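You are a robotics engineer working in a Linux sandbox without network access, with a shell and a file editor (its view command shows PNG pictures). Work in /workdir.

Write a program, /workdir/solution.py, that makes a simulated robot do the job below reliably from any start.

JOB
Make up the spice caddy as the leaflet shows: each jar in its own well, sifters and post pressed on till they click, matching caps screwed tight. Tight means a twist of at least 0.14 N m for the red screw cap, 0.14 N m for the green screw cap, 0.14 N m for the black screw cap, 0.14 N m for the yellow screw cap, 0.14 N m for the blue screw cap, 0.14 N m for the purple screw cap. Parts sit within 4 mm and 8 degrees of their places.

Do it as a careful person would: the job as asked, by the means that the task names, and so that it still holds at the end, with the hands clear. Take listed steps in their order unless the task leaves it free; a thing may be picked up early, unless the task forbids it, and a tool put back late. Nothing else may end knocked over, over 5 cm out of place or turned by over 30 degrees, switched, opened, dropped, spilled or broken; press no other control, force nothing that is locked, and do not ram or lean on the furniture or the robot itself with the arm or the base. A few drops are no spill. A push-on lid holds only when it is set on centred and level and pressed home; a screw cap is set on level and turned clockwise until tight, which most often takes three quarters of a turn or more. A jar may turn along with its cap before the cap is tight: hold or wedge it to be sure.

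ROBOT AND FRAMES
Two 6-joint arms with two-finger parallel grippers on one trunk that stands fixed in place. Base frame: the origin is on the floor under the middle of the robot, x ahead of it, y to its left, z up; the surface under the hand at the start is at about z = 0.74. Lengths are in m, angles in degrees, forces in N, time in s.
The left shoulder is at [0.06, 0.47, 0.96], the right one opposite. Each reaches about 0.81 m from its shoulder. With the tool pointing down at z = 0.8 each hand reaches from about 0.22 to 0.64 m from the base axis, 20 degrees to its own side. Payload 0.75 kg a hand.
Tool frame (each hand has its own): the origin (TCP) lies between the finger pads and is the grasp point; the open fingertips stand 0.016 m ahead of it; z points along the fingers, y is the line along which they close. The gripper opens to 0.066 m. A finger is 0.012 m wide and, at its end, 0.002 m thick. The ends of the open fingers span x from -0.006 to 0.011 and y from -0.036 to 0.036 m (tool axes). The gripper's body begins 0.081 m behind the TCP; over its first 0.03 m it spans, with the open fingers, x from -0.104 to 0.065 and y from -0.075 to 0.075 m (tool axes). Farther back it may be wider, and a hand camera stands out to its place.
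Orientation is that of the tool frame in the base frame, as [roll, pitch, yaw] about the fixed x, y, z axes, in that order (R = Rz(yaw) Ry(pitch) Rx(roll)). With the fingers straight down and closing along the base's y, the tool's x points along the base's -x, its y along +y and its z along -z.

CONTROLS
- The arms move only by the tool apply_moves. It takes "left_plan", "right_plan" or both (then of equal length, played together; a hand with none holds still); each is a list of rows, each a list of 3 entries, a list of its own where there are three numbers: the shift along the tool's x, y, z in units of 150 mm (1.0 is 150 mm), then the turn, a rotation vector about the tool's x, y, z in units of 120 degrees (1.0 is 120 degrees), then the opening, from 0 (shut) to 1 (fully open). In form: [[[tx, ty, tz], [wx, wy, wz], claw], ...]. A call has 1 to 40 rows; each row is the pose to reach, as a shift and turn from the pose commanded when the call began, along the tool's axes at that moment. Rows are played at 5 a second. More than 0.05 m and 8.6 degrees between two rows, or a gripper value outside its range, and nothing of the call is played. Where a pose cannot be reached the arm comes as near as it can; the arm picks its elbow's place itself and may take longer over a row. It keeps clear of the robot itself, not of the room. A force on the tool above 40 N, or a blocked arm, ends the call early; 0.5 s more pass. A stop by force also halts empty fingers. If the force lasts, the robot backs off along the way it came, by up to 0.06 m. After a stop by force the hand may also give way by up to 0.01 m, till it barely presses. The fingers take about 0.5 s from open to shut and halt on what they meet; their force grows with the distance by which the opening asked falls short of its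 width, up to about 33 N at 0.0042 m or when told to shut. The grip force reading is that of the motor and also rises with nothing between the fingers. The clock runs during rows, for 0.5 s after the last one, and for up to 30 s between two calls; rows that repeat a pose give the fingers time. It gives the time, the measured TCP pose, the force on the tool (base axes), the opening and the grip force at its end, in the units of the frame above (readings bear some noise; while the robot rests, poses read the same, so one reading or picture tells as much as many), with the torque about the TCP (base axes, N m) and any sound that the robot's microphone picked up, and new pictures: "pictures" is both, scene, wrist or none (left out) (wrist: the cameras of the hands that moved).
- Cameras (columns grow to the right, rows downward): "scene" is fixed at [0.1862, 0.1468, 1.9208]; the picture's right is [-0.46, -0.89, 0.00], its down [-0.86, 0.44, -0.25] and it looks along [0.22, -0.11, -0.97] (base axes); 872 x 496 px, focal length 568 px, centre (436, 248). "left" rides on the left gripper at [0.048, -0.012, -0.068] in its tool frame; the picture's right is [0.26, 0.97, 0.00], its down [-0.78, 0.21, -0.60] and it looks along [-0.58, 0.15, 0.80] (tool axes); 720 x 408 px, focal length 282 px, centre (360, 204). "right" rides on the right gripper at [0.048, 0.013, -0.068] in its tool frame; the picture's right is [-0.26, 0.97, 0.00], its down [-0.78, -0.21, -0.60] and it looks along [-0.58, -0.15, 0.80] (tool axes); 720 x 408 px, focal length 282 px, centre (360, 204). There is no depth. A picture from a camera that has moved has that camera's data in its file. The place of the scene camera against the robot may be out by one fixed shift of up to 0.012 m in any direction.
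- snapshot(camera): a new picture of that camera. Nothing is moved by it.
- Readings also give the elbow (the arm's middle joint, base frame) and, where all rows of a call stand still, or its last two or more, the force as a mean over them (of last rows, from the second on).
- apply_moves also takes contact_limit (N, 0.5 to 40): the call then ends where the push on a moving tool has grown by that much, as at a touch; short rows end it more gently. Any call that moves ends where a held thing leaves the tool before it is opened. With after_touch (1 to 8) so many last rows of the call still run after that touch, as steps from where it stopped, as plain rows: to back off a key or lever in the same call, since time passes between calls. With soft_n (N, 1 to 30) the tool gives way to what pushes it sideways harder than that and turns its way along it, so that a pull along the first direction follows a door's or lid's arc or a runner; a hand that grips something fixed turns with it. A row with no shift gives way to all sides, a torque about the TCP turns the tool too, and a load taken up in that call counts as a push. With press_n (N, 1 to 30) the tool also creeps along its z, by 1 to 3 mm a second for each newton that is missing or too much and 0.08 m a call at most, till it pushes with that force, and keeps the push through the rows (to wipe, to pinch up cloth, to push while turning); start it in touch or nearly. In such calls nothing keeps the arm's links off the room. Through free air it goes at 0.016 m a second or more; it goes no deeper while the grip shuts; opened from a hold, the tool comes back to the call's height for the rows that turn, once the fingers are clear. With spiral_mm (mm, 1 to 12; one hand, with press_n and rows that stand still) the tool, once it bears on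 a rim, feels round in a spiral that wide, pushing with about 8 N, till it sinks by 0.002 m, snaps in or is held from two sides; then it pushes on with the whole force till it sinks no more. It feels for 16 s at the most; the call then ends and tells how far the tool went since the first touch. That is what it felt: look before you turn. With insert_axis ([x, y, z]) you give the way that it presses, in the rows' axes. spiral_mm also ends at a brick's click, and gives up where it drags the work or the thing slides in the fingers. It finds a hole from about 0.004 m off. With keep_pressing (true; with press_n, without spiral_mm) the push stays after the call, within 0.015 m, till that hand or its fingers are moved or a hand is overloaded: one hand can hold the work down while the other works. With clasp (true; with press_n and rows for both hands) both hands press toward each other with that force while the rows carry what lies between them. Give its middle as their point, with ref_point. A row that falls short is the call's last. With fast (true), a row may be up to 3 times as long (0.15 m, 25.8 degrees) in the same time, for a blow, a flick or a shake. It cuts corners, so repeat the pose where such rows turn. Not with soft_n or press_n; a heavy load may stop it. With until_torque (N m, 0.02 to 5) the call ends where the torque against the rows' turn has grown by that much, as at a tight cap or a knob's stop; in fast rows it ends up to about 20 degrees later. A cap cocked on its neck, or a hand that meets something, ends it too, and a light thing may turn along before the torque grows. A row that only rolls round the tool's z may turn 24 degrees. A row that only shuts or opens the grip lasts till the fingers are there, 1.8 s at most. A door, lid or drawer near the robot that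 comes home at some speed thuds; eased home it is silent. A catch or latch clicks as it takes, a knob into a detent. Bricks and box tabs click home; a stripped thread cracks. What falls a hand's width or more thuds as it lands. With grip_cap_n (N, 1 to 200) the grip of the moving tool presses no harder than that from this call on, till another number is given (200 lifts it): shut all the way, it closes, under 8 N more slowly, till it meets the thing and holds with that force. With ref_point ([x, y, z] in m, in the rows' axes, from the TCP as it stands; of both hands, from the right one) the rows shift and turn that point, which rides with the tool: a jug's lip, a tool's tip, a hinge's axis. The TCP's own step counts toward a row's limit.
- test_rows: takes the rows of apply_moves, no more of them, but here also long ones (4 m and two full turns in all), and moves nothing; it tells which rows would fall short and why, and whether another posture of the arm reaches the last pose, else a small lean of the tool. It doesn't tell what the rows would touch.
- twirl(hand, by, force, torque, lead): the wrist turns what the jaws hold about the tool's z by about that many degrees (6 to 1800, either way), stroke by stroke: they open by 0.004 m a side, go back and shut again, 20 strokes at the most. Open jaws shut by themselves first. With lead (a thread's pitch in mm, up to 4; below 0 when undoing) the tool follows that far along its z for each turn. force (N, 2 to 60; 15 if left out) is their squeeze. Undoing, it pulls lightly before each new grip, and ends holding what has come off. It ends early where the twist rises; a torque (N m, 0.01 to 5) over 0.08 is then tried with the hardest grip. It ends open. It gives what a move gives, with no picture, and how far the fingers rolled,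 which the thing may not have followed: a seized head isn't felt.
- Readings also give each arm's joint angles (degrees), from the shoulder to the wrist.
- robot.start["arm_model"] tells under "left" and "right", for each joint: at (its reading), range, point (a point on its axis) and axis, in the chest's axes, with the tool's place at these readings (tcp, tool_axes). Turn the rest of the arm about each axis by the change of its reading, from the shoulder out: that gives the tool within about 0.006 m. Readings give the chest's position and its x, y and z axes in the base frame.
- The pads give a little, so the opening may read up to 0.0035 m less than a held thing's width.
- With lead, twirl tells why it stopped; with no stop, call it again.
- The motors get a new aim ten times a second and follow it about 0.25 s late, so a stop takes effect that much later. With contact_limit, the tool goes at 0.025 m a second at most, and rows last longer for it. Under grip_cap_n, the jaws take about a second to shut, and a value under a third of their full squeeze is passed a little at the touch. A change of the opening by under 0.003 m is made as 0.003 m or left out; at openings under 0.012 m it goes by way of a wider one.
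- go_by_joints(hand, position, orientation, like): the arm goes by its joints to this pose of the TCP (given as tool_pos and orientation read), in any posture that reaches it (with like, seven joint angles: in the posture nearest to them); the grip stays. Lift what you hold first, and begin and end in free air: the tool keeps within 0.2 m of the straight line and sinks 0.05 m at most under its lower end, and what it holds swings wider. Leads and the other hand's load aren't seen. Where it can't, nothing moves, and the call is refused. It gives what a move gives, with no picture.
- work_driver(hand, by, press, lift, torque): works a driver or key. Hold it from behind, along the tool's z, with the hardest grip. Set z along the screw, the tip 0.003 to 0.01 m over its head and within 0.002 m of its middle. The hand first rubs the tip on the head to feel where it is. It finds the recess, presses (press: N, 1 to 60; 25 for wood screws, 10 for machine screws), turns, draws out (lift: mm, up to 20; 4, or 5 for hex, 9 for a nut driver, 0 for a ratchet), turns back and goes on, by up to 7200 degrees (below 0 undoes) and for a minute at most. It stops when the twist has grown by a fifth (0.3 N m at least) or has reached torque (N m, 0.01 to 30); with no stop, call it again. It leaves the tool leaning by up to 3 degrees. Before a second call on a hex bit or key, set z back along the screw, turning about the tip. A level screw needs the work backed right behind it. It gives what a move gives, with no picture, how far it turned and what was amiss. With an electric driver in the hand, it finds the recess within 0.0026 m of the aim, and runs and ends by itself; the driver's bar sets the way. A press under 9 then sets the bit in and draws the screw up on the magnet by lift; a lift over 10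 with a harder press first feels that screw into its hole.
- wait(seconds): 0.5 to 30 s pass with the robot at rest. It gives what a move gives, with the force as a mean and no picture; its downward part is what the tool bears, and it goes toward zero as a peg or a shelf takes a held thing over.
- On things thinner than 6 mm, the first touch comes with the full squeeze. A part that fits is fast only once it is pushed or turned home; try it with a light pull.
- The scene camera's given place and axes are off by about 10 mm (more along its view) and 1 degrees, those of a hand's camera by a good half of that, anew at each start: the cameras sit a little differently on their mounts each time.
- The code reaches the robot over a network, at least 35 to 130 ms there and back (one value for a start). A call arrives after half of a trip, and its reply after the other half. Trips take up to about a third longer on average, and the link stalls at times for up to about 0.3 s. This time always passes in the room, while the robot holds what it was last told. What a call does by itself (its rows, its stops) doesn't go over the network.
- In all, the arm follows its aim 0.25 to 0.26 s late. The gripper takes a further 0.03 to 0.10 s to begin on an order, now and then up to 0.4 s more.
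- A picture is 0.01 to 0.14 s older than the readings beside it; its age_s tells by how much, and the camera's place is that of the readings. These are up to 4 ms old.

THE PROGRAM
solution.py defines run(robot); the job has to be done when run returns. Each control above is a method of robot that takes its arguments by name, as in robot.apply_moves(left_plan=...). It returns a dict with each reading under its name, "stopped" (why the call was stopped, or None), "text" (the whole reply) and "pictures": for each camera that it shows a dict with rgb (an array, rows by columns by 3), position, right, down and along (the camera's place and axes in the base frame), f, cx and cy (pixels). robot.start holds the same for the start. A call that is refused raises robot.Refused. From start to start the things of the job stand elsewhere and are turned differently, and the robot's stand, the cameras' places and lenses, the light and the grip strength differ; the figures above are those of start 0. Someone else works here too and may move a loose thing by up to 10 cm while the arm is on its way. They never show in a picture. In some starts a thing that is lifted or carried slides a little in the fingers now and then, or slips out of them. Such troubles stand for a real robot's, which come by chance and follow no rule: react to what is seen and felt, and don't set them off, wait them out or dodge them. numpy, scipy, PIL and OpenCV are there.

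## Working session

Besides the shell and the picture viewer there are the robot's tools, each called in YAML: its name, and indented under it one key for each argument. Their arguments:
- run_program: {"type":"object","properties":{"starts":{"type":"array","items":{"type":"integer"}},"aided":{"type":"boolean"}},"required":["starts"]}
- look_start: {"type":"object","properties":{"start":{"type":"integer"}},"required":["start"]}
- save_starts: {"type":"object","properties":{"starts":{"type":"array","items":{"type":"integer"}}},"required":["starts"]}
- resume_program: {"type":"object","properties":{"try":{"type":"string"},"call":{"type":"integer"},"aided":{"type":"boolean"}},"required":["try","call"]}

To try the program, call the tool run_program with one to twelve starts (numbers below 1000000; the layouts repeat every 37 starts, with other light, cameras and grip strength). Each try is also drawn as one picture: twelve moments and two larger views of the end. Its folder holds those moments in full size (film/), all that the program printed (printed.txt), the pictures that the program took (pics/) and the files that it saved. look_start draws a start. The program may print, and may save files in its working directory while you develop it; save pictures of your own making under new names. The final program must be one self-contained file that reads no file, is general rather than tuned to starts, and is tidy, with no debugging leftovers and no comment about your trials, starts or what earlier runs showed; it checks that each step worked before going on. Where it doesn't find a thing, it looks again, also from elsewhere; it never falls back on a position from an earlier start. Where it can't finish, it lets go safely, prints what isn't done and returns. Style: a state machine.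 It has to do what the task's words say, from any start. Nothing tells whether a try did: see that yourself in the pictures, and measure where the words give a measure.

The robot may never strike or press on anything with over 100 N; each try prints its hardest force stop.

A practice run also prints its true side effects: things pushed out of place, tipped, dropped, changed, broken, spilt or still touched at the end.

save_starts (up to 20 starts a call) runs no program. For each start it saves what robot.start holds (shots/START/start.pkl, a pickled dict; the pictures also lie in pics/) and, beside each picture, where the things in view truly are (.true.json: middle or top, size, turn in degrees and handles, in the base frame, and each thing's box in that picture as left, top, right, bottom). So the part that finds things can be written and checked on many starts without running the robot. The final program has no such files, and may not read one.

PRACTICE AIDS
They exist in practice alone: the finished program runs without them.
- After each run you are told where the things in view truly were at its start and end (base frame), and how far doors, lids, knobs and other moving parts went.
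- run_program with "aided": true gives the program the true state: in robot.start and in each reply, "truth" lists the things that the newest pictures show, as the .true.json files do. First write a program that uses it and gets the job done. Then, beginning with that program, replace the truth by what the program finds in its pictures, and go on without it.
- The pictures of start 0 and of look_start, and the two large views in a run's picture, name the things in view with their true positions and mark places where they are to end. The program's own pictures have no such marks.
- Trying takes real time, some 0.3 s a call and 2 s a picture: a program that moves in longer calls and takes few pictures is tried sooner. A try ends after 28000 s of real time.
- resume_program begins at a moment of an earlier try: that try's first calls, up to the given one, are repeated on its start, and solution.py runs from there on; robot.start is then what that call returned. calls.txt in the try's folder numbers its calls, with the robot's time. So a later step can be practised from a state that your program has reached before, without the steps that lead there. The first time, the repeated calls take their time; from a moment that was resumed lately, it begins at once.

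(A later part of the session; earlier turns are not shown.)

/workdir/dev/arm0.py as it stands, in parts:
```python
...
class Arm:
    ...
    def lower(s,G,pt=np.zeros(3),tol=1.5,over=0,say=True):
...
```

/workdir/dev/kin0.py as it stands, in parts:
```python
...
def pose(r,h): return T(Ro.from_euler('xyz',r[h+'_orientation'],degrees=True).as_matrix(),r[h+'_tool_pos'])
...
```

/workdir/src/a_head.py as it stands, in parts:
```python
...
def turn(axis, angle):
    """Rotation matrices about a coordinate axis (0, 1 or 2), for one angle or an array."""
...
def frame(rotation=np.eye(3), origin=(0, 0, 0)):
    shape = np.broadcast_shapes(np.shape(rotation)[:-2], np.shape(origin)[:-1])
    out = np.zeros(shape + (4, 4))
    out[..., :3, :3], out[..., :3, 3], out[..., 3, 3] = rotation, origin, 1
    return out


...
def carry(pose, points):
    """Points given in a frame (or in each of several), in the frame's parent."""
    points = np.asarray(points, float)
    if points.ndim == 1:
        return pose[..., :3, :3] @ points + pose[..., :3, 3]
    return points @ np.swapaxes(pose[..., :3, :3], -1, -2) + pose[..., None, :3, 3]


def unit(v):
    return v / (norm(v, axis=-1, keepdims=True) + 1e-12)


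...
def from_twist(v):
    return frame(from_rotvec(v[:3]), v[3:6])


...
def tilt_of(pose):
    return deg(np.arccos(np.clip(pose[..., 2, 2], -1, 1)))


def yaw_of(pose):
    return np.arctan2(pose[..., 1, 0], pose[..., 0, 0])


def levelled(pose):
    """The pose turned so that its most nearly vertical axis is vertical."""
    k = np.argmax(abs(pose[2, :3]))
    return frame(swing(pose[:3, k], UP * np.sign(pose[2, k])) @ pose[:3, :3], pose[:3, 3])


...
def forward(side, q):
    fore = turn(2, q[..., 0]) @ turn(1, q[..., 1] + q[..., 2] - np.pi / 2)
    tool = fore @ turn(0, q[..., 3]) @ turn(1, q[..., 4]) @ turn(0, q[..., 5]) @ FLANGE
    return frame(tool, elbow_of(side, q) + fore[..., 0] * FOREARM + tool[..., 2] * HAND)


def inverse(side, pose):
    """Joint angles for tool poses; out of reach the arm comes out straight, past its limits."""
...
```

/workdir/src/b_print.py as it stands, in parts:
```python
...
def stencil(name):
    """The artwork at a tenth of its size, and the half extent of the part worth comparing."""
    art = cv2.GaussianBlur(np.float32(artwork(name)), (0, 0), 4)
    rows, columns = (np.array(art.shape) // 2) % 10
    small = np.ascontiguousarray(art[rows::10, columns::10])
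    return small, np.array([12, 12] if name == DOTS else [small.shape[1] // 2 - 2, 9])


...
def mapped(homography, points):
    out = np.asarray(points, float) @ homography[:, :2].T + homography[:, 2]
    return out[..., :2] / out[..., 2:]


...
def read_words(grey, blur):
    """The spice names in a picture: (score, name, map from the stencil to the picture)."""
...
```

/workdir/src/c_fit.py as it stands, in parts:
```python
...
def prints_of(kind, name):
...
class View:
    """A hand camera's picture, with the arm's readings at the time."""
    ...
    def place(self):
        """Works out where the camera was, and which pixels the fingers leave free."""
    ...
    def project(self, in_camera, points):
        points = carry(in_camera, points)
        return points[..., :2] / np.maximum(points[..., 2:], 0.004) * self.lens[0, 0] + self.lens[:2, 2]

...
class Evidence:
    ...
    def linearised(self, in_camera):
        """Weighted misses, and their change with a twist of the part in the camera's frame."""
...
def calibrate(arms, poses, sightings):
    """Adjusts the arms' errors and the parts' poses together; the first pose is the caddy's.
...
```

```bash
cd /workdir; cat src/c_fit.py; cat dev/arm0.py; cat dev/kin0.py
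```

```text
# ---------------------------------------------------------------- what the parts look like

# Type size of each spice's name, in mm.
TYPE_SIZE = {"caddy": dict(zip(SPICES, (13.2, 13.2, 9.85, 11.95, 13.5, 11.0))),
             "jar": dict(zip(SPICES, (9.1, 11.6, 5.9, 7.3, 8.4, 6.7))),
             "cap": dict(zip(SPICES, (9.25, 11.3, 6.15, 7.4, 8.7, 6.9)))}
LABEL_HEIGHT, LABEL_HALF, LABEL_OUT, CADDY_LABEL_ROW = 0.057, (0.0175, 0.012), 0.0221, 0.083
PROFILES = {"sifter": ((0, SIFTER_RADIUS), (SIFTER_TOP, SIFTER_RADIUS)),
            "cap": ((0, CAP_RADIUS), (CAP_TOP, CAP_RADIUS)),
            "post": POST_PROFILE}
HEIGHTS = {"caddy": CADDY_TOP, "jar": JAR_TOP, "sifter": SIFTER_TOP, "cap": CAP_TOP, "post": POST_TOP}


def print_at(origin, across, down, pitch):
    """The map from a stencil's (x, y, 1) to points of a part."""
    return np.c_[np.r_[across, 0] * pitch, np.r_[down, 0] * pitch, np.r_[origin, 1]]


@lru_cache(None)
def prints_of(kind, name):
    flat = (1, 0, 0), (0, -1, 0)
    if kind == "caddy":
        return [(spice, print_at((well[0], np.sign(well[1]) * CADDY_LABEL_ROW, CADDY_TOP), *flat,
                                 TYPE_SIZE[kind][spice] / 2e4)) for spice, well in WELLS.items()]
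    if kind == "jar":
        front = print_at((0, -LABEL_OUT, LABEL_HEIGHT), (1, 0, 0), -UP, TYPE_SIZE[kind][name] / 2e4)
        return [(name, frame(turn(2, k * np.pi / 2)) @ front) for k in range(4)]
    if kind == "cap":
        return [(name, print_at(UP * CAP_TOP, *flat, TYPE_SIZE[kind][name] / 2e4))]
    return [(DOTS, print_at(UP * SIFTER_TOP, *flat, 0.001))] if kind == "sifter" else []


def label_outline(eye):
    """Points and tangents along the borders of those of a jar's labels that face the eye."""
    along = np.linspace(-0.8, 0.8, 7)
    spots = np.r_[grid(along, (-1, 1)), grid((-1, 1), along[::2])] * LABEL_HALF
    points = np.c_[spots[:, 0], np.full(len(spots), -LABEL_OUT), spots[:, 1] + LABEL_HEIGHT]
    tangents = np.eye(3)[[0] * 14 + [2] * 8]
    faces = turn(2, np.arange(4) * np.pi / 2)
    faces = faces[(unit(eye - faces @ (0, -LABEL_OUT, LABEL_HEIGHT)) * faces[:, :, 1]).sum(1) < -0.25]
    return [(v @ faces.transpose(0, 2, 1)).reshape(-1, 3) for v in (points, tangents)]


def turned_outline(profile, eye):
    """Points and tangents of the visible contour of a part that is round about its z."""
    z, r = np.array(profile).T
    bearing, distance = np.arctan2(eye[1], eye[0]), np.hypot(eye[0], eye[1]) + 1e-9
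    heights = np.arange(0.002, z[-1] - 0.001, 0.004)
    radii, slopes = np.interp(heights, z, r), (np.diff(r) / np.diff(z))[np.searchsorted(z, heights) - 1]
    grazing = (radii + slopes * (eye[2] - heights)) / distance
    side = abs(grazing) < 0.98
    points, tangents = [], []
    for sign in (1, -1):
        out = turn(2, bearing + sign * np.arccos(grazing[side]))[:, :, 0]
        points.append(out * radii[side, None] + UP * heights[side, None])
        tangents.append(out * slopes[side, None] + UP)
    around = turn(2, np.arange(32) * np.pi / 16)
    for k in (0, -1):
        points.append(around[:, :, 0] * r[k] + UP * z[k])
        tangents.append(around[:, :, 1])
    points, tangents = np.concatenate(points), np.concatenate(tangents)
    rays = points[:, None] + unit(eye - points)[:, None] * np.geomspace(0.002, 0.16, 24)[:, None]
    inside = norm(rays[..., :2], axis=2) < np.interp(rays[..., 2], z, r, 0, 0) - 0.0001
    return points[~inside.any(1)], tangents[~inside.any(1)]


# ---------------------------------------------------------------- views and pose fitting

FINGER_SECTIONS = ((0.016, -0.004, 0.008, 0.003), (0.0, -0.012, 0.012, 0.010),
                   (-0.02, -0.02, 0.02, 0.02), (-0.04, -0.026, 0.024, 0.03),
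                   (-0.055, -0.03, 0.027, 0.034), (-0.08, -0.03, 0.027, 0.036))
LINEAR = np.float32((np.arange(256) / 255) ** 2.2)


class View:
    """A hand camera's picture, with the arm's readings at the time."""

    def __init__(self, arm, picture):
        self.arm, self.read, self.width = arm, arm.read, arm.width
        self.rgb = np.ascontiguousarray(picture["rgb"], np.uint8)
        self.lens = np.array([[picture["f"], 0, picture["cx"] - 0.5],
                              [0, picture["f"], picture["cy"] - 0.5], [0, 0, 1]])
        self.grey = LINEAR[self.rgb] @ np.float32([0.3, 0.45, 0.25])
        self.words = None
        self.place()

    def place(self):
        """Works out where the camera was, and which pixels the fingers leave free."""
        self.tool = self.arm.tool_at(self.read)
        self.camera = self.tool @ self.arm.mount
        self.free = np.zeros(self.grey.shape, np.uint8)
        self.free[2:-2, 2:-2] = 1
        for sign in (1, -1):
            corners = [(x, sign * (self.width / 2 + y), z) for z, *xs, thick in FINGER_SECTIONS
                       for x in xs for y in (0, 1.3 * thick)]
            pixels = self.project(inv(self.arm.mount), corners)
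            cv2.fillConvexPoly(self.free, cv2.convexHull(np.int32(pixels)), 0)

    def project(self, in_camera, points):
        points = carry(in_camera, points)
        return points[..., :2] / np.maximum(points[..., 2:], 0.004) * self.lens[0, 0] + self.lens[:2, 2]

    def rays(self, pixels):
        return np.c_[pixels, np.ones(len(pixels))] @ (self.camera[:3, :3] @ inv(self.lens)).T

    def shows(self, pixels):
        x, y = np.int32(np.clip(pixels, 0, np.array(self.free.shape[::-1]) - 1)).T
        return self.free[y, x] > 0


class Evidence:
    """Demands on a part's pose from one view: each point is to project onto a line."""

    def __init__(self, view):
        self.view, self.rows = view, np.zeros((0, 7))
        self.prints = self.prints_due = self.edges = self.edges_due = 0

    def add(self, points, normals, pixels, weight):
        rows = np.c_[points, normals, (normals * pixels).sum(1), np.full(len(points), weight)]
        self.rows = np.r_[self.rows, rows]

    def linearised(self, in_camera):
        """Weighted misses, and their change with a twist of the part in the camera's frame."""
        points, normals, lines, weights = np.split(self.rows, (3, 5, 6), axis=1)
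        misses = (normals * self.view.project(in_camera, points)).sum(1) - lines[:, 0]
        p = carry(in_camera, points)
        scale = self.view.lens[0, 0] / np.maximum(p[:, 2:], 0.004)
        pull = np.c_[normals, -(normals * p[:, :2]).sum(1) / p[:, 2]] * scale
        weights = weights / np.hypot(0.25, 0.00015 * scale)
        return misses * weights[:, 0], np.c_[np.cross(p, pull), pull] * weights


def match_print(found, in_camera, name, layout, reach):
    view, half = found.view, stencil(name)[1]
    plane = in_camera[:3] @ layout
    homography = view.lens @ plane
    spots = np.array([(-1, -1), (1, -1), (1, 1), (-1, 1)]) * 4 if name == DOTS else \
        np.array([(-1, 0), (1, 0)]) * (half[0] // 2)
    part = half - abs(spots[0])
    if plane[2, 2] < 0.03 or unit(np.cross(plane[:, 0], plane[:, 1])) @ unit(plane[:, 2]) < 0.2:
        return
    spots = [s for s in spots
             if view.shows(mapped(homography, s + grid((-.9, 0, .9), (-.9, .9)) * part)).all()]
    ends = mapped(homography, [(0, 0), (1, 0), (0, 1)])
    stretch = norm(inv((ends[1:] - ends[0]).T), axis=1)
    if not spots or stretch[0] > (1.6 if name == DOTS else 4) or stretch[1] > (1.6 if name == DOTS else 5):
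        return
    margin = np.int32(np.clip(stretch * reach, 3, 40))
    model = as_seen(name, homography, view.arm.blur)
    maps = []
    for spot in spots:
        x, y = half + spot - part
        piece = model[y:y + 2 * part[1] + 1, x:x + 2 * part[0] + 1]
        window = cut_out(view.grey, homography @ slide(*spot), part + margin)
        maps.append(cv2.matchTemplate(window, piece, cv2.TM_CCOEFF_NORMED))
    score, common = peak_of(sum(cv2.dilate(m, None) + m for m in maps) / (2 * len(maps)))
    share = 0.25 if name == DOTS else 0.5
    found.prints_due += share * len(spots)
    corner = np.maximum(np.int32(np.round(common)) - 3, 0)
    for spot, scores in zip(spots, maps):
        best, at = peak_of(scores[corner[1]:corner[1] + 7, corner[0]:corner[0] + 7])
        if min(score, best) > 0.62:
            pixel = mapped(homography, spot + corner + at - margin)
            found.add([(layout @ np.r_[spot, 1])[:3]] * 2, np.eye(2), np.array([pixel] * 2), 2 * share)
            found.prints += share * min(1.0, (best - 0.55) / 0.3)


def match_edges(found, in_camera, points, tangents, reach):
    view = found.view
    pixels = view.project(in_camera, points)
    along = unit(view.project(in_camera, points + 1e-4 * tangents) - pixels)
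    normals = along[:, ::-1] * (1, -1)
    seen = view.shows(pixels + 4 * normals) & view.shows(pixels - 4 * normals)
    if not seen.any():
        return
    points, pixels, along, normals = points[seen], pixels[seen], along[seen], normals[seen]
    steps = np.arange(-reach - 1.5, reach + 1.6, 0.5)
    line = pixels[:, None] + normals[:, None] * steps[:, None]
    colour = sum(LINEAR[cv2.remap(view.rgb, np.float32(line + along[:, None] * aside), None,
                                  cv2.INTER_LINEAR, borderMode=cv2.BORDER_REPLICATE)]
                 for aside in (-1.5, -0.5, 0.5, 1.5)) / 4
    change = (colour[:, 4:] - colour[:, :-4]) / (colour.mean(1, keepdims=True) + 0.02)
    change -= 0.5 * change.mean(2, keepdims=True)
    strength = norm(change, axis=2)
    steps = steps[2:-2]
    peaks = (strength[:, 1:-1] >= strength[:, 2:]) & (strength[:, 1:-1] > strength[:, :-2])
    best = 1 + (peaks * strength[:, 1:-1] * np.exp(-0.5 * (steps[1:-1] / reach) ** 2)).argmax(1)
    before, top, after = (strength[np.arange(len(best)), best + k] for k in (-1, 0, 1))
    good = peaks.any(1) & (top > 0.09)
    offsets = steps[best] + 0.25 * (before - after) / np.minimum(before + after - 2 * top, -1e-6)
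    found.add(points[good], normals[good], (pixels + normals * offsets[:, None])[good], 0.35)
    found.edges += (np.minimum(1, top / 0.2) * good * (abs(offsets) < 1.2)).sum()
    found.edges_due += len(good)


def evidence_of(view, kind, name, pose, reach):
    """Looks for a part's prints and outline within reach (px) of where the pose puts them."""
    found, in_camera = Evidence(view), inv(view.camera) @ pose
    if in_camera[2, 3] < 0.02 and kind != "caddy":
        return found
    for word, layout in prints_of(kind, name):
        match_print(found, in_camera, word, layout, reach)
    if kind != "caddy" and (reach <= 5 or not found.prints):
        eye = inv(in_camera)[:3, 3]
        outline = label_outline(eye) if kind == "jar" else turned_outline(PROFILES[kind], eye)
        if len(outline[0]) and (found.prints or not found.prints_due):
            match_edges(found, in_camera, *outline, reach)
    return found


def adjoint(pose):
    rotation = pose[:3, :3]
    return np.block([[rotation, np.zeros((3, 3))], [np.cross(pose[:3, 3], rotation.T).T, rotation]])


LOOSE = np.array([0.15, 0.15, 0.3, 0.02, 0.02, 0.02])
FLAT = np.array([1e-4, 1e-4, 0.3, 0.02, 0.02, 1e-5])


def solve_pose(evidence, pose, prior, axes, spread, slack=1.0):
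    """The pose that suits the evidence and lies within spread of the prior in the frame axes."""
    evidence = [e for e in evidence if len(e.rows)]
    for _ in range(3):
        lhs = np.diag(spread ** -2.0)
        rhs = -lhs @ to_twist(inv(axes) @ pose @ inv(prior) @ axes)
        for e in evidence:
            misses, slopes = e.linearised(inv(e.view.camera) @ pose)
            slopes = slopes @ adjoint(inv(e.view.camera) @ axes)
            trusted = slopes.T / (1 + (misses / (1.5 * slack)) ** 2)
            lhs, rhs = lhs + trusted @ slopes, rhs - trusted @ misses
        pose = axes @ from_twist(np.linalg.solve(lhs, rhs)) @ inv(axes) @ pose
    return pose


class Fit:
    """A part's pose, refined against some views, and how well they bear it out."""

    def __init__(self, views, kind, name, prior, reaches=(5, 3, 2), spread=LOOSE, axes=None):
        if axes is None:
            axes = frame(origin=carry(prior, UP * HEIGHTS[kind] / 2))
        self.kind, self.name, self.pose = kind, name, prior
        for reach in reaches:
            self.evidence = [evidence_of(v, kind, name, self.pose, reach) for v in views]
            self.pose = solve_pose(self.evidence, self.pose, prior, axes, spread, reach / 2)
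        self.prints, self.prints_due, self.edges, self.edges_due = np.sum(
            [(0, 0, 0, 0)] + [(e.prints, e.prints_due, e.edges, e.edges_due) for e in self.evidence], 0)


def calibrate(arms, poses, sightings):
    """Adjusts the arms' errors and the parts' poses together; the first pose is the caddy's.

    sightings holds pairs of an index into poses and the evidence of one view.
    """
    size = len(ERROR_SPREAD)
    first = {arm: size * i for i, arm in enumerate(arms)}
    spread = np.r_[np.tile(ERROR_SPREAD, len(arms)), FLAT * 10, np.tile(LOOSE, len(poses) - 1)]
    for slack in (30, 8, 3, 1.5, 1.5):
        lhs, rhs, cameras = np.diag(spread ** -2.0), np.zeros(len(spread)), {}
        rhs[:size * len(arms)] = np.concatenate([-arm.errors / ERROR_SPREAD ** 2 for arm in arms])
        for index, e in sightings:
            arm = e.view.arm
            if e.view not in cameras:
                camera = arm.camera_at(e.view.read, arm.errors)
                cameras[e.view] = camera, np.transpose(
                    [to_twist(inv(arm.camera_at(e.view.read, arm.errors + step)) @ camera) * 1e5
                     for step in np.eye(size) * 1e-5])
            camera, by_errors = cameras[e.view]
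            misses, slopes = e.linearised(inv(camera) @ poses[index])
            slopes = slopes @ np.c_[by_errors, adjoint(inv(camera) @ frame(origin=poses[index][:3, 3]))]
            trusted = slopes.T / (1 + (misses / slack) ** 2)
            at = np.r_[first[arm] + np.arange(size), size * len(arms) + 6 * index + np.arange(6)]
            lhs[np.ix_(at, at)] += trusted @ slopes
            rhs[at] -= trusted @ misses
        step = np.linalg.solve(lhs, rhs)
        for arm in arms:
            arm.errors = arm.errors + step[first[arm]:first[arm] + size]
        poses = [frame(from_rotvec(v[:3]) @ pose[:3, :3], pose[:3, 3] + v[3:])
                 for pose, v in zip(poses, step[size * len(arms):].reshape(-1, 6))]
    return poses


from cal0 import *
import os
PLAY=rad([.55,1.6,.65,.25,.3,.45]);STIFF=np.array([2,4.7,3.5,1.6,1.6,.5])/rad(1)
def jac(h,q,pt=np.zeros(3)):
    f=lambda q:fk(h,q)@T(np.eye(3),pt);M=f(q);J=[]
    for i in range(6):
        d=diff(f(q+np.eye(6)[i]*1e-5),M);J.append(np.r_[d[:3]/1000,np.radians(d[3:])]/1e-5)
    return np.array(J).T
def up(M,d): return T(M[:3,:3],M[:3,3]+[0,0,d])
SAG=rad([0,-.35,0,0,0,0]);PLAY=rad([.5,1.45,.8,.15,0,.5])
class Arm:
    def __init__(s,w,h,off):
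        s.w=w;s.h=h;s.off=off;s.reset();s.g=1 if w.last[h+'_gripper_force']<5 else 0
    def reset(s): s.aim=s.read;s.bias=SAG.copy()
    read=property(lambda s:ik(s.h,pose(s.w.last,s.h)))
    q=property(lambda s:s.read+s.off)
    M=property(lambda s:fk(s.h,s.q))
    def play(s,qs,pic='none',learn=0,**k):
        A=inv(fk(s.h,s.aim));rows=[];q0=s.read
        for q in qs:
            X=A@fk(s.h,q);rows.append([list(X[:3,3]/.15),list(Ro.from_matrix(X[:3,:3]).as_rotvec(degrees=True)/120),s.g])
        r=s.w.last=s.w.r.apply_moves(**{s.h+'_plan':rows},pictures=pic,**k);s.w.log.append(r)
        s.aim=qs[-1]
        if r['stopped']: s.reset();print('STOP',r['stopped'])
        return r
    def learn(s,way,gain):
        e=s.aim-s.read-s.bias
        s.bias=s.bias+gain*(e-np.where(way!=0,way*PLAY/2,np.clip(e,-PLAY/2,PLAY/2)))
    def line(s,G,v=.04,w=7,**k):
        M=s.M;d=diff(G,M);n=int(max(np.linalg.norm(d[:3])/1000/v,np.linalg.norm(d[3:])/w))+1
        p=s.q;sl=np.clip(s.aim-s.read-s.bias,-PLAY/2,PLAY/2);qs=[]
        for i in range(1,n+2):
            q=ik(s.h,lerp(M,G,min(1,(i-.5)/n)));d=q-p;sl=np.clip(sl+d*2,-PLAY/2,PLAY/2);qs.append(q-s.off+s.bias+sl);p=q
        r=s.play(qs,**k)
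        if not r['stopped']: s.learn(np.sign(d)*(abs(d)>rad(.3)),.5)
    def nudge(s,G,pt=np.zeros(3),push=0,gain=.3,**k):
        q=s.q;d=ik(s.h,G)-q;full=d.copy();sl=np.clip(s.aim-s.read-s.bias,-PLAY/2,PLAY/2)
        for j,t in enumerate(rad([.25,.12,.3])):
            if abs(d[j])<t and d[j]*sl[j]<0: d[j]=0
        J=jac(s.h,q,pt);A=G[:3,:3].T;Jt=np.r_[(A@J[:3])[:2],(A@J[3:])[2:]]
        d[3:]+=np.linalg.solve(Jt[:,3:],Jt@(full-d))
        sl=np.clip(sl+d*12,-PLAY/2,PLAY/2)
        r=s.play([s.read+d+s.bias+sl-J[2]*push/STIFF],**k);m=s.q-q
        if not r['stopped'] and not push: s.learn(np.sign(m)*(abs(m)>rad(.15)),gain)
    def err(s,G,pt=np.zeros(3)): return ((s.M-G)@np.r_[pt,1])[:3]*1000
    def lower(s,G,pt=np.zeros(3),tol=1.5,over=0,say=True):
        push=0;t=[]
        for i in range(30):
            e=s.err(G,pt);lat=np.hypot(*e[:2])
            if e[2]<.8-over and(lat<tol or over): break
            step=min(max(e[2]*.55,2.5),e[2]+over) if lat<tol or e[2]<0 else max(0,(e[2]-2)*.5)
            s.nudge(up(G,(e[2]-step)/1000),pt,push);e2=s.err(G,pt);t.append('%.1f,%.1f,%.1f'%tuple(e2))
            push=push+2 if e[2]-e2[2]<.25*step and step>0 else 0
            if push>5 and over: break
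        if say: print('   low',' | '.join(t),s.w.last[s.h+'_contact_force'])
    def press(s,F,**k): return s.play([s.read+s.bias-jac(s.h,s.q)[2]*F/STIFF+PLAY/2*[0,1,1,0,0,0]*(F>0)],**k)
    def grip(s,g,**k): s.g=g;return s.play([s.aim],**k)
class World:
    def __init__(s,robot,tag):
        s.r=robot;s.last=robot.start;s.log=[s.last];s.so=sys.stdout;sys.stdout=open('out.txt','w',buffering=1)
        s.c=pickle.load(open(f'/workdir/dev/cal_{tag}.pkl','rb'));s.L,s.R=[Arm(s,h,s.c[h][0]) for h in SH]
    def th(s,name,near=None):
        c=[t for t in s.last['truth'] if name in t['name']]
        if not c: return None
        return c[0] if near is None else min(c,key=lambda t:np.linalg.norm(np.array(t['centre'])-near))
    def tell(s,tag,a,name):
        r=s.last;h=a.h;P=a.M[:3,3];t=s.th(name,P)
        print(len(s.log)-1,tag,r['time'],'tcp',P.round(4),'F',r[h+'_contact_force'],'Mz',r[h+'_ft_torque'][2],'w',r[h+'_width'],t and (t['centre'],t['yaw'],t['tilt']),r['stopped'] or '',
          {a:b for a,b in r.items() if not a.startswith(('left_','right_','chest')) and a not in('text','time','pictures','truth','stopped') and 'allow' not in a} or '')
    def call(s,fn,a,**k):
        s.last=getattr(s.r,fn)(**k);s.log.append(s.last);a.aim=a.read;a.slack*=0
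    def end(s): sys.stdout=s.so;pickle.dump(s.log,open('log.pkl','wb'))
    def pick(s,a,name,p,R):
        a.g=1;G=T(R,p);a.line(T(R,[p[0],p[1],.93]));a.line(up(G,.025),v=.025);a.lower(G);a.grip(0,pic='wrist');s.tell('shut',a,name);a.line(T(R,[p[0],p[1],.96]),pic='wrist');s.tell('up',a,name)
    def park(s,a): a.line(T(ori(0),[.36,.35*np.sign(SH[a.h][1]),1.02]),pic='both')
    def over(s,a,name,c,R,z,pt):
        a.line(T(R,[*c[:2],.96]));a.line(T(R,[*c[:2],z+.02]),v=.025,pic='wrist');s.tell('over',a,name)
        o=(inv(a.M)@np.r_[s.th(name,a.M[:3,3])['centre'],1])[:3];print('inhand',o.round(4),'goal',c)
        return T(R,[*(c-R@o)[:2],z])
import numpy as np, time
from scipy.spatial.transform import Rotation as Ro
def Rx(a): c,s=np.cos(a),np.sin(a); return np.array([[1,0,0],[0,c,-s],[0,s,c]])
def Ry(a): c,s=np.cos(a),np.sin(a); return np.array([[c,0,s],[0,1,0],[-s,0,c]])
def Rz(a): c,s=np.cos(a),np.sin(a); return np.array([[c,-s,0],[s,c,0],[0,0,1]])
rad=np.radians
C=np.array([[0,0,1.],[0,1,0],[-1,0,0]])
SH={'left':np.array([.06,.47,.96]),'right':np.array([.06,-.47,.96])}
LO=rad([-175,-104,2,-175,-105,-175]);HI=rad([175,70,178,175,126,175])
def T(R,p):
    M=np.eye(4);M[:3,:3]=R;M[:3,3]=p;return M
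def joints(r,h):
    q=rad(np.array(r[h+'_joint angles'])[[0,1,3,4,5,6]])
    return q*([-1,1,1,-1,1,-1] if h=='left' else 1)
def fk(h,q):
    A=Rz(q[0]);F=A@Ry(q[1]+q[2]-np.pi/2)
    R=F@Rx(q[3])@Ry(q[4])@Rx(q[5])@C
    return T(R,SH[h]+A@Ry(q[1])@[.05955,0,.3]+F[:,0]*.3+R[:,2]*.199744)
def ik(h,M,flip=False):
    W=M[:3,3]-M[:3,2]*.199744-SH[h]
    a=np.arctan2(W[1],W[0]);r=np.hypot(W[0],W[1]);d=np.hypot(r,W[2]);L=np.hypot(.05955,.3)
    if d>L+.3-1e-4: return None
    el=np.arctan2(W[2],r);b=np.arccos((L*L+d*d-.09)/(2*L*d));c=np.arccos((.09+d*d-L*L)/(.6*d))
    s=np.pi/2-el-b-np.arctan2(.05955,.3);pitch=c-el
    N=(Rz(a)@Ry(pitch)).T@M[:3,:3]@C.T
    w=np.arccos(np.clip(N[0,0],-1,1));sg=-1 if flip else 1
    return np.array([a,s,pitch+np.pi/2-s,np.arctan2(sg*N[1,0],-sg*N[2,0]),sg*w,np.arctan2(sg*N[0,1],sg*N[0,2])])
def ok(h,M):
    q=ik(h,M); return q is not None and (q>LO+.05).all() and (q<HI-.05).all() and q[2]>rad(28) and q[4]>rad(12)
def pose(r,h): return T(Ro.from_euler('xyz',r[h+'_orientation'],degrees=True).as_matrix(),r[h+'_tool_pos'])
DOWN=np.diag([-1.,1,-1])
def ori(yaw,tilt=0,roll=0): return Rz(rad(yaw))@Ry(-rad(tilt))@DOWN@Rz(rad(roll))
def camT(p): 
    R=np.array([p['right'],p['down'],p['along']]).T;u,_,v=np.linalg.svd(R);return T(u@v,p['position'])
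def diff(A,B): return np.r_[(A[:3,3]-B[:3,3])*1000,Ro.from_matrix(A[:3,:3]@B[:3,:3].T).as_rotvec(degrees=True)]
class B:
    def __init__(s,robot):
        s.r=robot; s.last=robot.start; s.cmd={h:pose(robot.start,h) for h in SH}; s.log=[robot.start]; s.g={h:1 for h in SH}
    def go(s,tg,g=None,pic='wrist',v=.04,w=8,hold=2,say=True,**k):
        D={};n=1
        for h,M in tg.items():
            X=np.linalg.inv(s.cmd[h])@M; D[h]=X[:3,3],Ro.from_matrix(X[:3,:3]).as_rotvec(degrees=True)
            n=max(n,int(max(np.linalg.norm(D[h][0])/v,np.linalg.norm(D[h][1])/w))+1)
            if g is not None: s.g[h]=g
        pl={h+'_plan':[[list(d*min(i,n)/n/0.15),list(w_*min(i,n)/n/120),s.g[h]] for i in range(1,n+1+hold)] for h,(d,w_) in D.items()}
        r=s.r.apply_moves(**pl,pictures=pic,**k)
        s.last=r; s.log.append(r)
        for h,M in tg.items():
            s.cmd[h]=M if not r['stopped'] else pose(r,h)
            r[h+'_cmd']=M
            if say: print(len(s.log)-1,h,M[:3,3].round(3),'t',r['time'],'err',diff(pose(r,h),M).round(1),r[h+'_contact_force'],r[h+'_width'],r['stopped'] or '',[(a,b) for a,b in r.items() if a not in s.log[0] and 'mean' not in a and 'allow' not in a and 'cmd' not in a])
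        return r
def mount(robot,h): return np.linalg.inv(pose(robot.start,h))@camT(robot.start['pictures'][h])
def lerp(A,B,f): return T(A[:3,:3]@Ro.from_rotvec(f*Ro.from_matrix(A[:3,:3].T@B[:3,:3]).as_rotvec()).as_matrix(),A[:3,3]*(1-f)+B[:3,3]*f)
def views(b,h,c,n,rng,dist=(.19,.33),zmin=.9,xmax=.6,ymax=.52,tilt=(-25,35),yaw=50,roll=60,az=None,pic='wrist'):
    X=mount(b.r,h);c=np.array(c);k=0
    if az is None: az=np.degrees(np.arctan2(*(c-SH[h])[1::-1]))
    for _ in range(20000):
        R=ori(az+rng.uniform(-yaw,yaw),rng.uniform(*tilt),rng.uniform(-roll,roll))
        p=c+rng.normal(0,.01,3)-R@(X[:3,:3]@[0.08 if h=='left' else -.08,-.3,1]*rng.uniform(*dist)+X[:3,3]);M=T(R,p)
        if not ok(h,M) or p[2]<zmin or p[0]>xmax or p[1]>ymax or p[0]<.24: continue
        if abs(ik(h,M)[5]-ik(h,b.cmd[h])[5])>2.6 or not all(ok(h,lerp(b.cmd[h],M,f)) for f in np.linspace(0,1,9)[1:]): continue
        b.go({h:M},pic=pic,say=False);k+=1
        if b.last['stopped']: print(b.last['stopped'])
        if k==n: break
```

```bash
cd /workdir; cat dev/collect.py dev/cal0.py dev/w4.py dev/mont.py; cat solution.py
```

```text
from cal0 import *
SURV=[(.30,.48,.97,0,0,0),(.42,.48,.96,0,10,0),(.55,.48,.95,0,10,-30),(.60,.40,.95,-10,10,30),(.52,.42,.95,-10,0,-90),(.36,.42,.95,-10,0,-90),(.27,.36,.96,-20,5,-30),(.42,.33,.95,-20,10,-10),(.50,.44,.95,0,0,90),(.34,.44,.95,0,0,90),(.30,.20,.95,-50,0,20),(.36,.18,.95,-45,0,-110),(.50,.22,.96,-30,10,-100)]
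def run(robot):
    b=B(robot);rng=np.random.default_rng(1)
    park={'left':T(ori(-20),[.33,.33,1.03]),'right':T(ori(20),[.33,-.33,1.03])}
    b.go(park,pic='both',say=False);cad=np.array(robot.start['truth'][0]['centre'])
    for h in SH: views(b,h,cad,9,rng,xmax=cad[0]+.03,roll=90,zmin=.92,dist=(.19,.27));b.go({h:park[h]},pic='none',say=False)
    for h,sg in(('left',1),('right',-1)):
        for x,y,z,a,t,r in SURV: b.go({h:T(ori(sg*a,t,sg*r),[x,sg*(y-(.1 if sg<0 else 0)),z-(.03 if sg<0 else 0)])},say=False)
        b.go({h:park[h]},pic='none',say=False)
    for r in b.log:
        if r['stopped']: print(r['stopped'])
    pickle.dump(b.log,open('log.pkl','wb'))
from boot import *
np.set_printoptions(suppress=True,linewidth=200)
TEX=pickle.load(open('/workdir/dev/tex.pkl','rb'))
def calib(L,W,upto=999):
    vs=[];X={h:inv(pose(L[0],h))@camT(L[0]['pictures'][h]) for h in SH}
    for r in L[1:upto]:
        for h in SH:
            if h not in r['pictures']: continue
            p=r['pictures'][h];M,n,e,XU=caddy_pose(p,inv(camT(p))@W,TEX)
            if n>=6 and e<.3: vs.append((h,ik(h,pose(r,h)),XU,p))
    sig=np.array([[.02,.015,.02,.05,.03,.05],[.015]*3+[.006]*3]*2+[[.002,.002,.005,.0005,.0005,.004]])
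    def res(x):
        P=x.reshape(5,6)*sig;o=[x*.3]
        for h,q,XU,p in vs:
            k=2*(h=='right');o.append((proj(p,inv(fk(h,q+P[k])@X[h]@dT(P[k+1]))@W@dT(P[4]),XU[0])-XU[1]).ravel())
        return np.concatenate(o)
    r=least_squares(res,np.zeros(30),max_nfev=10);P=r.x.reshape(5,6)*sig
    return {h:(P[k],X[h]@dT(P[k+1])) for h,k in(('left',0),('right',2))},W@dT(P[4]),r.fun[30:].std()
def true_tool(c,r,h): return fk(h,ik(h,pose(r,h))+c[h][0])
if __name__=='__main__':
  V={}
  for s in(0,37,74):
    L=pickle.load(open(f'runs/005_start{s}/log.pkl','rb'));c,W,e=calib(L,caddyW(L[0]),36);print(s,e,W[:3,3])
    for h in SH: print(np.degrees(c[h][0]).round(2),c[h][1][:3,3].round(4))
    for i,r in enumerate(L):
        for h in SH:
            if h in r['pictures']: 
                V[s,i,h[0]]=dict(r['pictures'][h],T=true_tool(c,r,h)@c[h][1],X=c[h][1],tool={a[0]:true_tool(c,r,a) for a in SH},w=r[h+'_width'],truth=r['truth'])
  pickle.dump(V,open('dev/V5.pkl','wb'))
import pickle,sys,time
sys.path.insert(0,'dev')
from mont import mont
exec(open('src/a_head.py').read()+open('src/b_print.py').read())
np.set_printoptions(suppress=True,linewidth=200)
V=pickle.load(open('dev/V5.pkl','rb'));t=time.time()
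if len(sys.argv)>1:
    out={k:read_words(((np.float32(p['rgb'])/255)**2.2).mean(2),.8) for k,p in V.items()}
    print((time.time()-t)/len(V),np.mean([len(o) for o in out.values()]));pickle.dump(out,open('dev/W5.pkl','wb'))
out=pickle.load(open('dev/W5.pkl','rb'))
TR={}
for k,p in V.items():
    for t in p['truth']: TR[t['name']]=t
print(list(TR));COL=dict(zip(SPICES,'purple blue yellow black green red'.split()));R={}
for k,p in V.items():
    for s,n,H in out[k]:
        h=stencil(n)[1];uv=np.array([(-1,0),(1,0),(0,1),(0,-1)])*h*.55;d=np.c_[(mapped(H,uv)-[359.5,203.5])/p['f'],np.ones(4)]
        c=TR['spice caddy'];j=TR[f'square {n.lower()} jar'];cp=TR.get(COL[n]+' screw cap',TR['red screw cap'])
        F=[('caddy',frame(turn(2,rad(c['yaw'])),[*c['centre'][:2],.778])@frame(origin=WELLS[n]*[1,.083/.046,0])),('cap',frame(turn(2,rad(cp['yaw'])),[*cp['centre'][:2],cp['foot_top_z'][1]]))]
        if j['tilt']<2: F+=[('jar',frame(turn(2,rad(j['yaw']+90*i)),[*j['centre'][:2],j['foot_top_z'][0]])@frame(turn(0,np.pi/2),[0,-.022,.057])) for i in range(4)]
        for kind,M in F:
            C=inv(M)@p['T'];D=d@C[:3,:3].T;X=(C[:3,3]-D*C[2,3]/D[:,2:])*1000
            if C[2,3]>0 and norm(X.mean(0))<9 and s>.75: R.setdefault((kind,n),[]).append([s,*X.mean(0)[:2],norm(X[1]-X[0])/h[0]/1.1*20,norm(X[3]-X[2])/h[1]/1.1*20,deg(np.arctan2(*(X[1]-X[0])[1::-1]))])
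for k in sorted(R): print(k,len(R[k]),np.median(R[k],0).round(2),np.std(R[k],0).round(2)[3:5],'adv',((artwork(k[1]).shape[1]-81)/200*np.median(R[k],0)[3]).round(1))
import sys,cv2,numpy as np
def mont(files,out,cols=2,scale=1.0,crop=None):
    ims=[]
    for f in files:
        im=cv2.imread(f) if isinstance(f,str) else f
        if crop: im=im[crop[1]:crop[3],crop[0]:crop[2]]
        if scale!=1: im=cv2.resize(im,None,fx=scale,fy=scale,interpolation=cv2.INTER_CUBIC if scale>1 else cv2.INTER_AREA)
        im=im.copy()
        if isinstance(f,str): cv2.putText(im,f[-32:],(3,12),0,0.4,(0,255,255),1)
        ims.append(im)
    h=max(i.shape[0] for i in ims);w=max(i.shape[1] for i in ims)
    rows=(len(ims)+cols-1)//cols
    M=np.zeros((rows*h,cols*w,3),np.uint8)
    for k,i in enumerate(ims):
        M[k//cols*h:k//cols*h+i.shape[0],k%cols*w:k%cols*w+i.shape[1]]=i
    cv2.imwrite(out,M)
if __name__=='__main__':
    mont(sys.argv[4:],sys.argv[1],int(sys.argv[2]),float(sys.argv[3]))
import sys; sys.path.insert(0,'/workdir/dev')
from collect import run
```

View /workdir/start0/pics/000_scene.png

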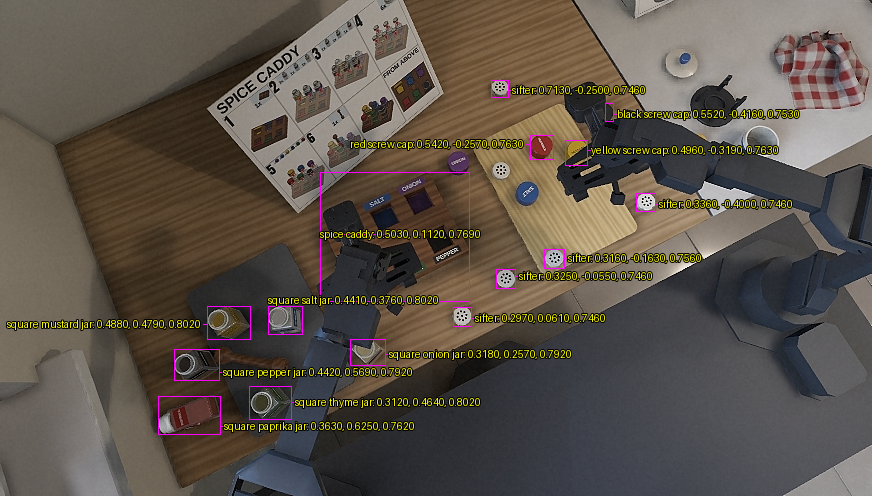

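```bash
cd /workdir; cat > src/d_find.py <<'EOF'
# ---------------------------------------------------------------- finding parts

def word_poses(view, kind, name, homography):
    """Poses of a part that put its print where a word is seen, given that the word runs level."""
    layout = next(layout for word, layout in prints_of(kind, name) if word == name)[:3]
    pitch, reach = norm(layout[:, 0]), 0.6 * stencil(name)[1][0]
    rays = view.rays(mapped(homography, [(-reach, 0), (reach, 0)]))
    if rays[:, 2].max() > -0.1:
        return []
    first, last = rays / -rays[:, 2:]
    middle = view.camera[:3, 3] + (first + last) * reach * pitch / norm(last - first)
    across, slopes = unit(last - first), rad(np.arange(-45, 136, 3))[:, None]
    downs = np.cos(slopes) * np.cross(across, UP) - np.sin(slopes) * UP
    pixels = view.project(inv(view.camera), np.r_[[middle], middle + downs * pitch])
    miss = norm(pixels[1:] - pixels[0] - homography[:2, 1], axis=1) / norm(homography[:2, 1])
    likely = (miss < 0.35) & (miss <= np.roll(miss, 1)) & (miss < np.roll(miss, -1))
    if kind != "jar":
        likely &= slopes[:, 0] < rad(50)
    a, b = unit(layout[:, :2].T)
    on_part = inv(frame(np.c_[a, b, np.cross(a, b)], layout[:, 2]))
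    return [frame(np.c_[across, down, np.cross(across, down)], middle) @ on_part for down in downs[likely]]


EOF
cat > dev/h.py <<'EOF'
import pickle,sys,time,glob
sys.path.insert(0,'/workdir/dev')
from mont import mont
for f in sorted(glob.glob('/workdir/src/[a-d]_*.py')): exec(compile(open(f).read(),f,'exec'))
np.set_printoptions(suppress=True,linewidth=200)
ERROR_SPREAD=np.r_[.02,.015,.02,.05,.03,.05,[.012]*3,[.005]*3]
def rpose(r,h):
    a=rad(r[h+'_orientation']);return frame(turn(2,a[2])@turn(1,a[1])@turn(0,a[0]),r[h+'_tool_pos'])
class FA:
    def __init__(s,r,h):
        s.side=h;s.errors=np.zeros(len(ERROR_SPREAD));s.blur=.8;p=r['pictures'][h]
        u,_,v=np.linalg.svd(np.c_[p['right'],p['down'],p['along']]);s.given=inv(rpose(r,h))@frame(u@v,p['position'])
    mount=property(lambda s:s.given@from_twist(s.errors[6:12]))
    def tool_at(s,q): return forward(s.side,q+s.errors[:6])
    def camera_at(s,q,e): return forward(s.side,q+e[:6])@s.given@from_twist(e[6:12])
    def view(s,r):
        s.read=inverse(s.side,rpose(r,s.side));s.width=r[s.side+'_width'];return View(s,r['pictures'][s.side])
COL=dict(zip(SPICES,'purple blue yellow black green red'.split()))
STARTS=[38,39,44,45,46,48,50,54,57,60]
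def load(s):
    L=pickle.load(open(f'/workdir/runs/015_start{s}/log.pkl','rb'));A={h:FA(L[0],h) for h in SHOULDERS};V={}
    for i,r in enumerate(L):
        for h in A:
            if h in r['pictures'] and i: V[i,h[0]]=A[h].view(r)
    try: W=pickle.load(open(f'/workdir/dev/words_{s}.pkl','rb'))
    except OSError:
        W={k:read_words(v.grey,.8) for k,v in V.items()};pickle.dump(W,open(f'/workdir/dev/words_{s}.pkl','wb'))
    for k in V: V[k].words=W[k]
    TR={}
    for r in L:
        for t in r.get('truth',[]): TR[t['name'] if 'sifter' not in t['name'] else 'sifter%.2f%.2f'%tuple(t['centre'][:2])]=t
    return L,A,V,TR
EOF
cat > dev/t1.py <<'EOF'
exec(open('dev/h.py').read())
for s in map(int,sys.argv[1:]):
    L,A,V,TR=load(s);t=time.time();S=[];P=[]
    for k,v in V.items():
        if k[0]>21: continue
        best=None
        for sc,n,H in v.words:
            for p in word_poses(v,'caddy',n,H):
                if abs(carry(p,WELLS[n])[2]-TABLE)>.05: continue
                f=Fit([v],'caddy',n,p,(25,10,3))
                if best is None or f.prints>best.prints: best=f
            if best and best.prints>3: break
        if best and best.prints>2.4: S.append((0,best.evidence[0]));P.append(best.pose)
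        print(k,len(v.words),best and (round(best.prints,1),best.prints_due,best.pose[:3,3].round(3),tilt_of(best.pose).round(1)))
    p=levelled(P[0]);p[2,3]=TABLE
    p,=calibrate(list(A.values()),[p],S)
    for v in V.values(): v.place()
    m=np.concatenate([e.linearised(inv(e.view.camera)@p)[0] for _,e in S])
    print(s,time.time()-t,p[:3,3].round(4),deg(yaw_of(p)),TR['spice caddy'],m.std(),np.median(abs(m)))
    for a in A.values(): print(deg(a.errors[:9]).round(2),a.errors[9:].round(4))
EOF
python3 dev/t1.py 38
```

```text
(1, 'l') 6 (np.float64(1.0), np.float64(5.0), array([0.571, 0.297, 0.7  ]), np.float64(3.1))
(1, 'r') 4 None
(2, 'l') 7 (np.float64(5.0), np.float64(5.0), array([0.533, 0.071, 0.736]), np.float64(2.7))
(3, 'l') 5 (np.float64(5.0), np.float64(5.0), array([0.536, 0.073, 0.738]), np.float64(2.8))
(4, 'l') 6 (np.float64(5.0), np.float64(5.0), array([0.527, 0.08 , 0.731]), np.float64(2.0))
(5, 'l') 4 (np.float64(3.5), np.float64(4.5), array([0.531, 0.077, 0.737]), np.float64(2.3))
(6, 'l') 5 (np.float64(4.0), np.float64(4.0), array([0.527, 0.069, 0.734]), np.float64(2.1))
(7, 'l') 6 (np.float64(3.3), np.float64(3.5), array([0.533, 0.073, 0.738]), np.float64(2.4))
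(8, 'l') 8 (np.float64(4.8), np.float64(5.0), array([0.537, 0.072, 0.739]), np.float64(2.6))
(9, 'l') 5 (np.float64(3.5), np.float64(4.5), array([0.535, 0.071, 0.738]), np.float64(2.5))
(10, 'l') 4 (np.float64(3.7), np.float64(4.0), array([0.529, 0.082, 0.734]), np.float64(2.0))
(12, 'r') 4 (np.float64(4.3), np.float64(4.5), array([0.532, 0.068, 0.725]), np.float64(1.4))
(13, 'r') 7 (np.float64(4.9), np.float64(5.0), array([0.539, 0.064, 0.725]), np.float64(2.3))
(14, 'r') 5 (np.float64(4.5), np.float64(4.5), array([0.541, 0.061, 0.727]), np.float64(2.0))
(15, 'r') 8 (np.float64(4.7), np.float64(5.0), array([0.539, 0.062, 0.726]), np.float64(2.1))
(16, 'r') 5 (np.float64(4.5), np.float64(4.5), array([0.532, 0.065, 0.724]), np.float64(2.2))
(17, 'r') 6 (np.float64(4.2), np.float64(4.5), array([0.531, 0.068, 0.725]), np.float64(2.0))
(18, 'r') 7 (np.float64(5.0), np.float64(5.0), array([0.532, 0.068, 0.726]), np.float64(2.0))
(19, 'r') 8 (np.float64(4.0), np.float64(4.0), array([0.535, 0.064, 0.725]), np.float64(2.3))
(20, 'r') 3 (np.float64(4.5), np.float64(5.0), array([0.541, 0.062, 0.727]), np.float64(2.2))
38 0.5379734039306641 [0.5421 0.0711 0.74  ] -84.66394087914475 {'name': 'spice caddy', 'centre': [0.534, 0.07, 0.769], 'size': [0.25, 0.19, 0.058], 'yaw': -85.0, 'tilt': 0, 'foot_top_z': [0.74, 0.798]} 0.6085792182825108 0.3564195722719256
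[ 0.62 -0.33 -0.01 -1.16 -1.32 -1.07  0.44  0.31  0.12] [0.0014 0.0063 0.0057]
[-0.16  0.17 -0.53  0.43 -1.68  0.51 -0.28 -0.1  -0.05] [ 0.0007  0.002  -0.0092]
```

```bash
cd /workdir; cat > dev/t2.py <<'EOF'
# gather print correspondences of all parts (seeded by truth) for all starts
exec(open('dev/h.py').read())
OUT={}
for s in STARTS:
    L,A,V,TR=load(s);t=time.time();S=[];P=[];names=[]
    c=TR['spice caddy'];P=[frame(turn(2,rad(c['yaw'])),[*c['centre'][:2],TABLE])];names=[('caddy','')]
    for n in SPICES:
        for kind,key in(('jar',f'square {n.lower()} jar'),('cap',COL[n]+' screw cap')):
            c=TR.get(key)
            if c and c['tilt']<1: P.append(frame(turn(2,rad(c['yaw'])),[*c['centre'][:2],c['foot_top_z'][0]]));names.append((kind,n))
    for k,v in V.items():
        for i,(kind,name) in enumerate(names):
            best=None
            for sc,n,H in v.words:
                if name and n!=name: continue
                for p in word_poses(v,kind,n,H):
                    if norm(p[:3,3]-P[i][:3,3])>.04 or tilt_of(p)>30: continue
                    if kind=='jar': p=max((p@frame(turn(2,j*np.pi/2)) for j in range(4)),key=lambda p:np.trace(p.T@P[i]))
                    f=Fit([v],kind,n,p,(25,10,3) if i==0 else(5,3,2))
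                    if best is None or f.prints>best.prints: best=f
                if best and best.prints>3: break
            if best and best.prints>(1.9 if i==0 else .7):
                S.append((i,k,v.read,v.lens,best.evidence[0].rows,best.pose))
    print(s,len(S),time.time()-t,np.bincount([x[0] for x in S]))
    OUT[s]=dict(S=S,P=P,names=names,given={h[0]:a.given for h,a in A.items()})
pickle.dump(OUT,open('dev/corr.pkl','wb'))
EOF
python3 dev/t2.py
```

```text
38 53 0.8569715023040771 [21  5  1  4  5  6  8  3]
39 45 0.7291901111602783 [22  7  0  4  1  2  2  7]
44 63 1.129159688949585 [21  4  9  3  5  2  2  4  5  6  2]
45 72 1.191373586654663 [21  7  9  3  0  3  5  6 10  5  3]
46 62 1.0430054664611816 [21 13 10  0  3  1  0  6  5  3]
48 66 1.118337869644165 [20 13 10  0  5  2  3  6  4  2  1]
50 67 1.0400679111480713 [22 12  5  3  5  0  1  9  7  3]
54 69 1.1900217533111572 [20  3  6 10  3  6  1  5  8  2  1  4]
57 62 0.9906651973724365 [22 10  5  3  1  3  3 10  3  2]
60 58 1.0560541152954102 [21 10  8  2  4  2  4  3  4]
```

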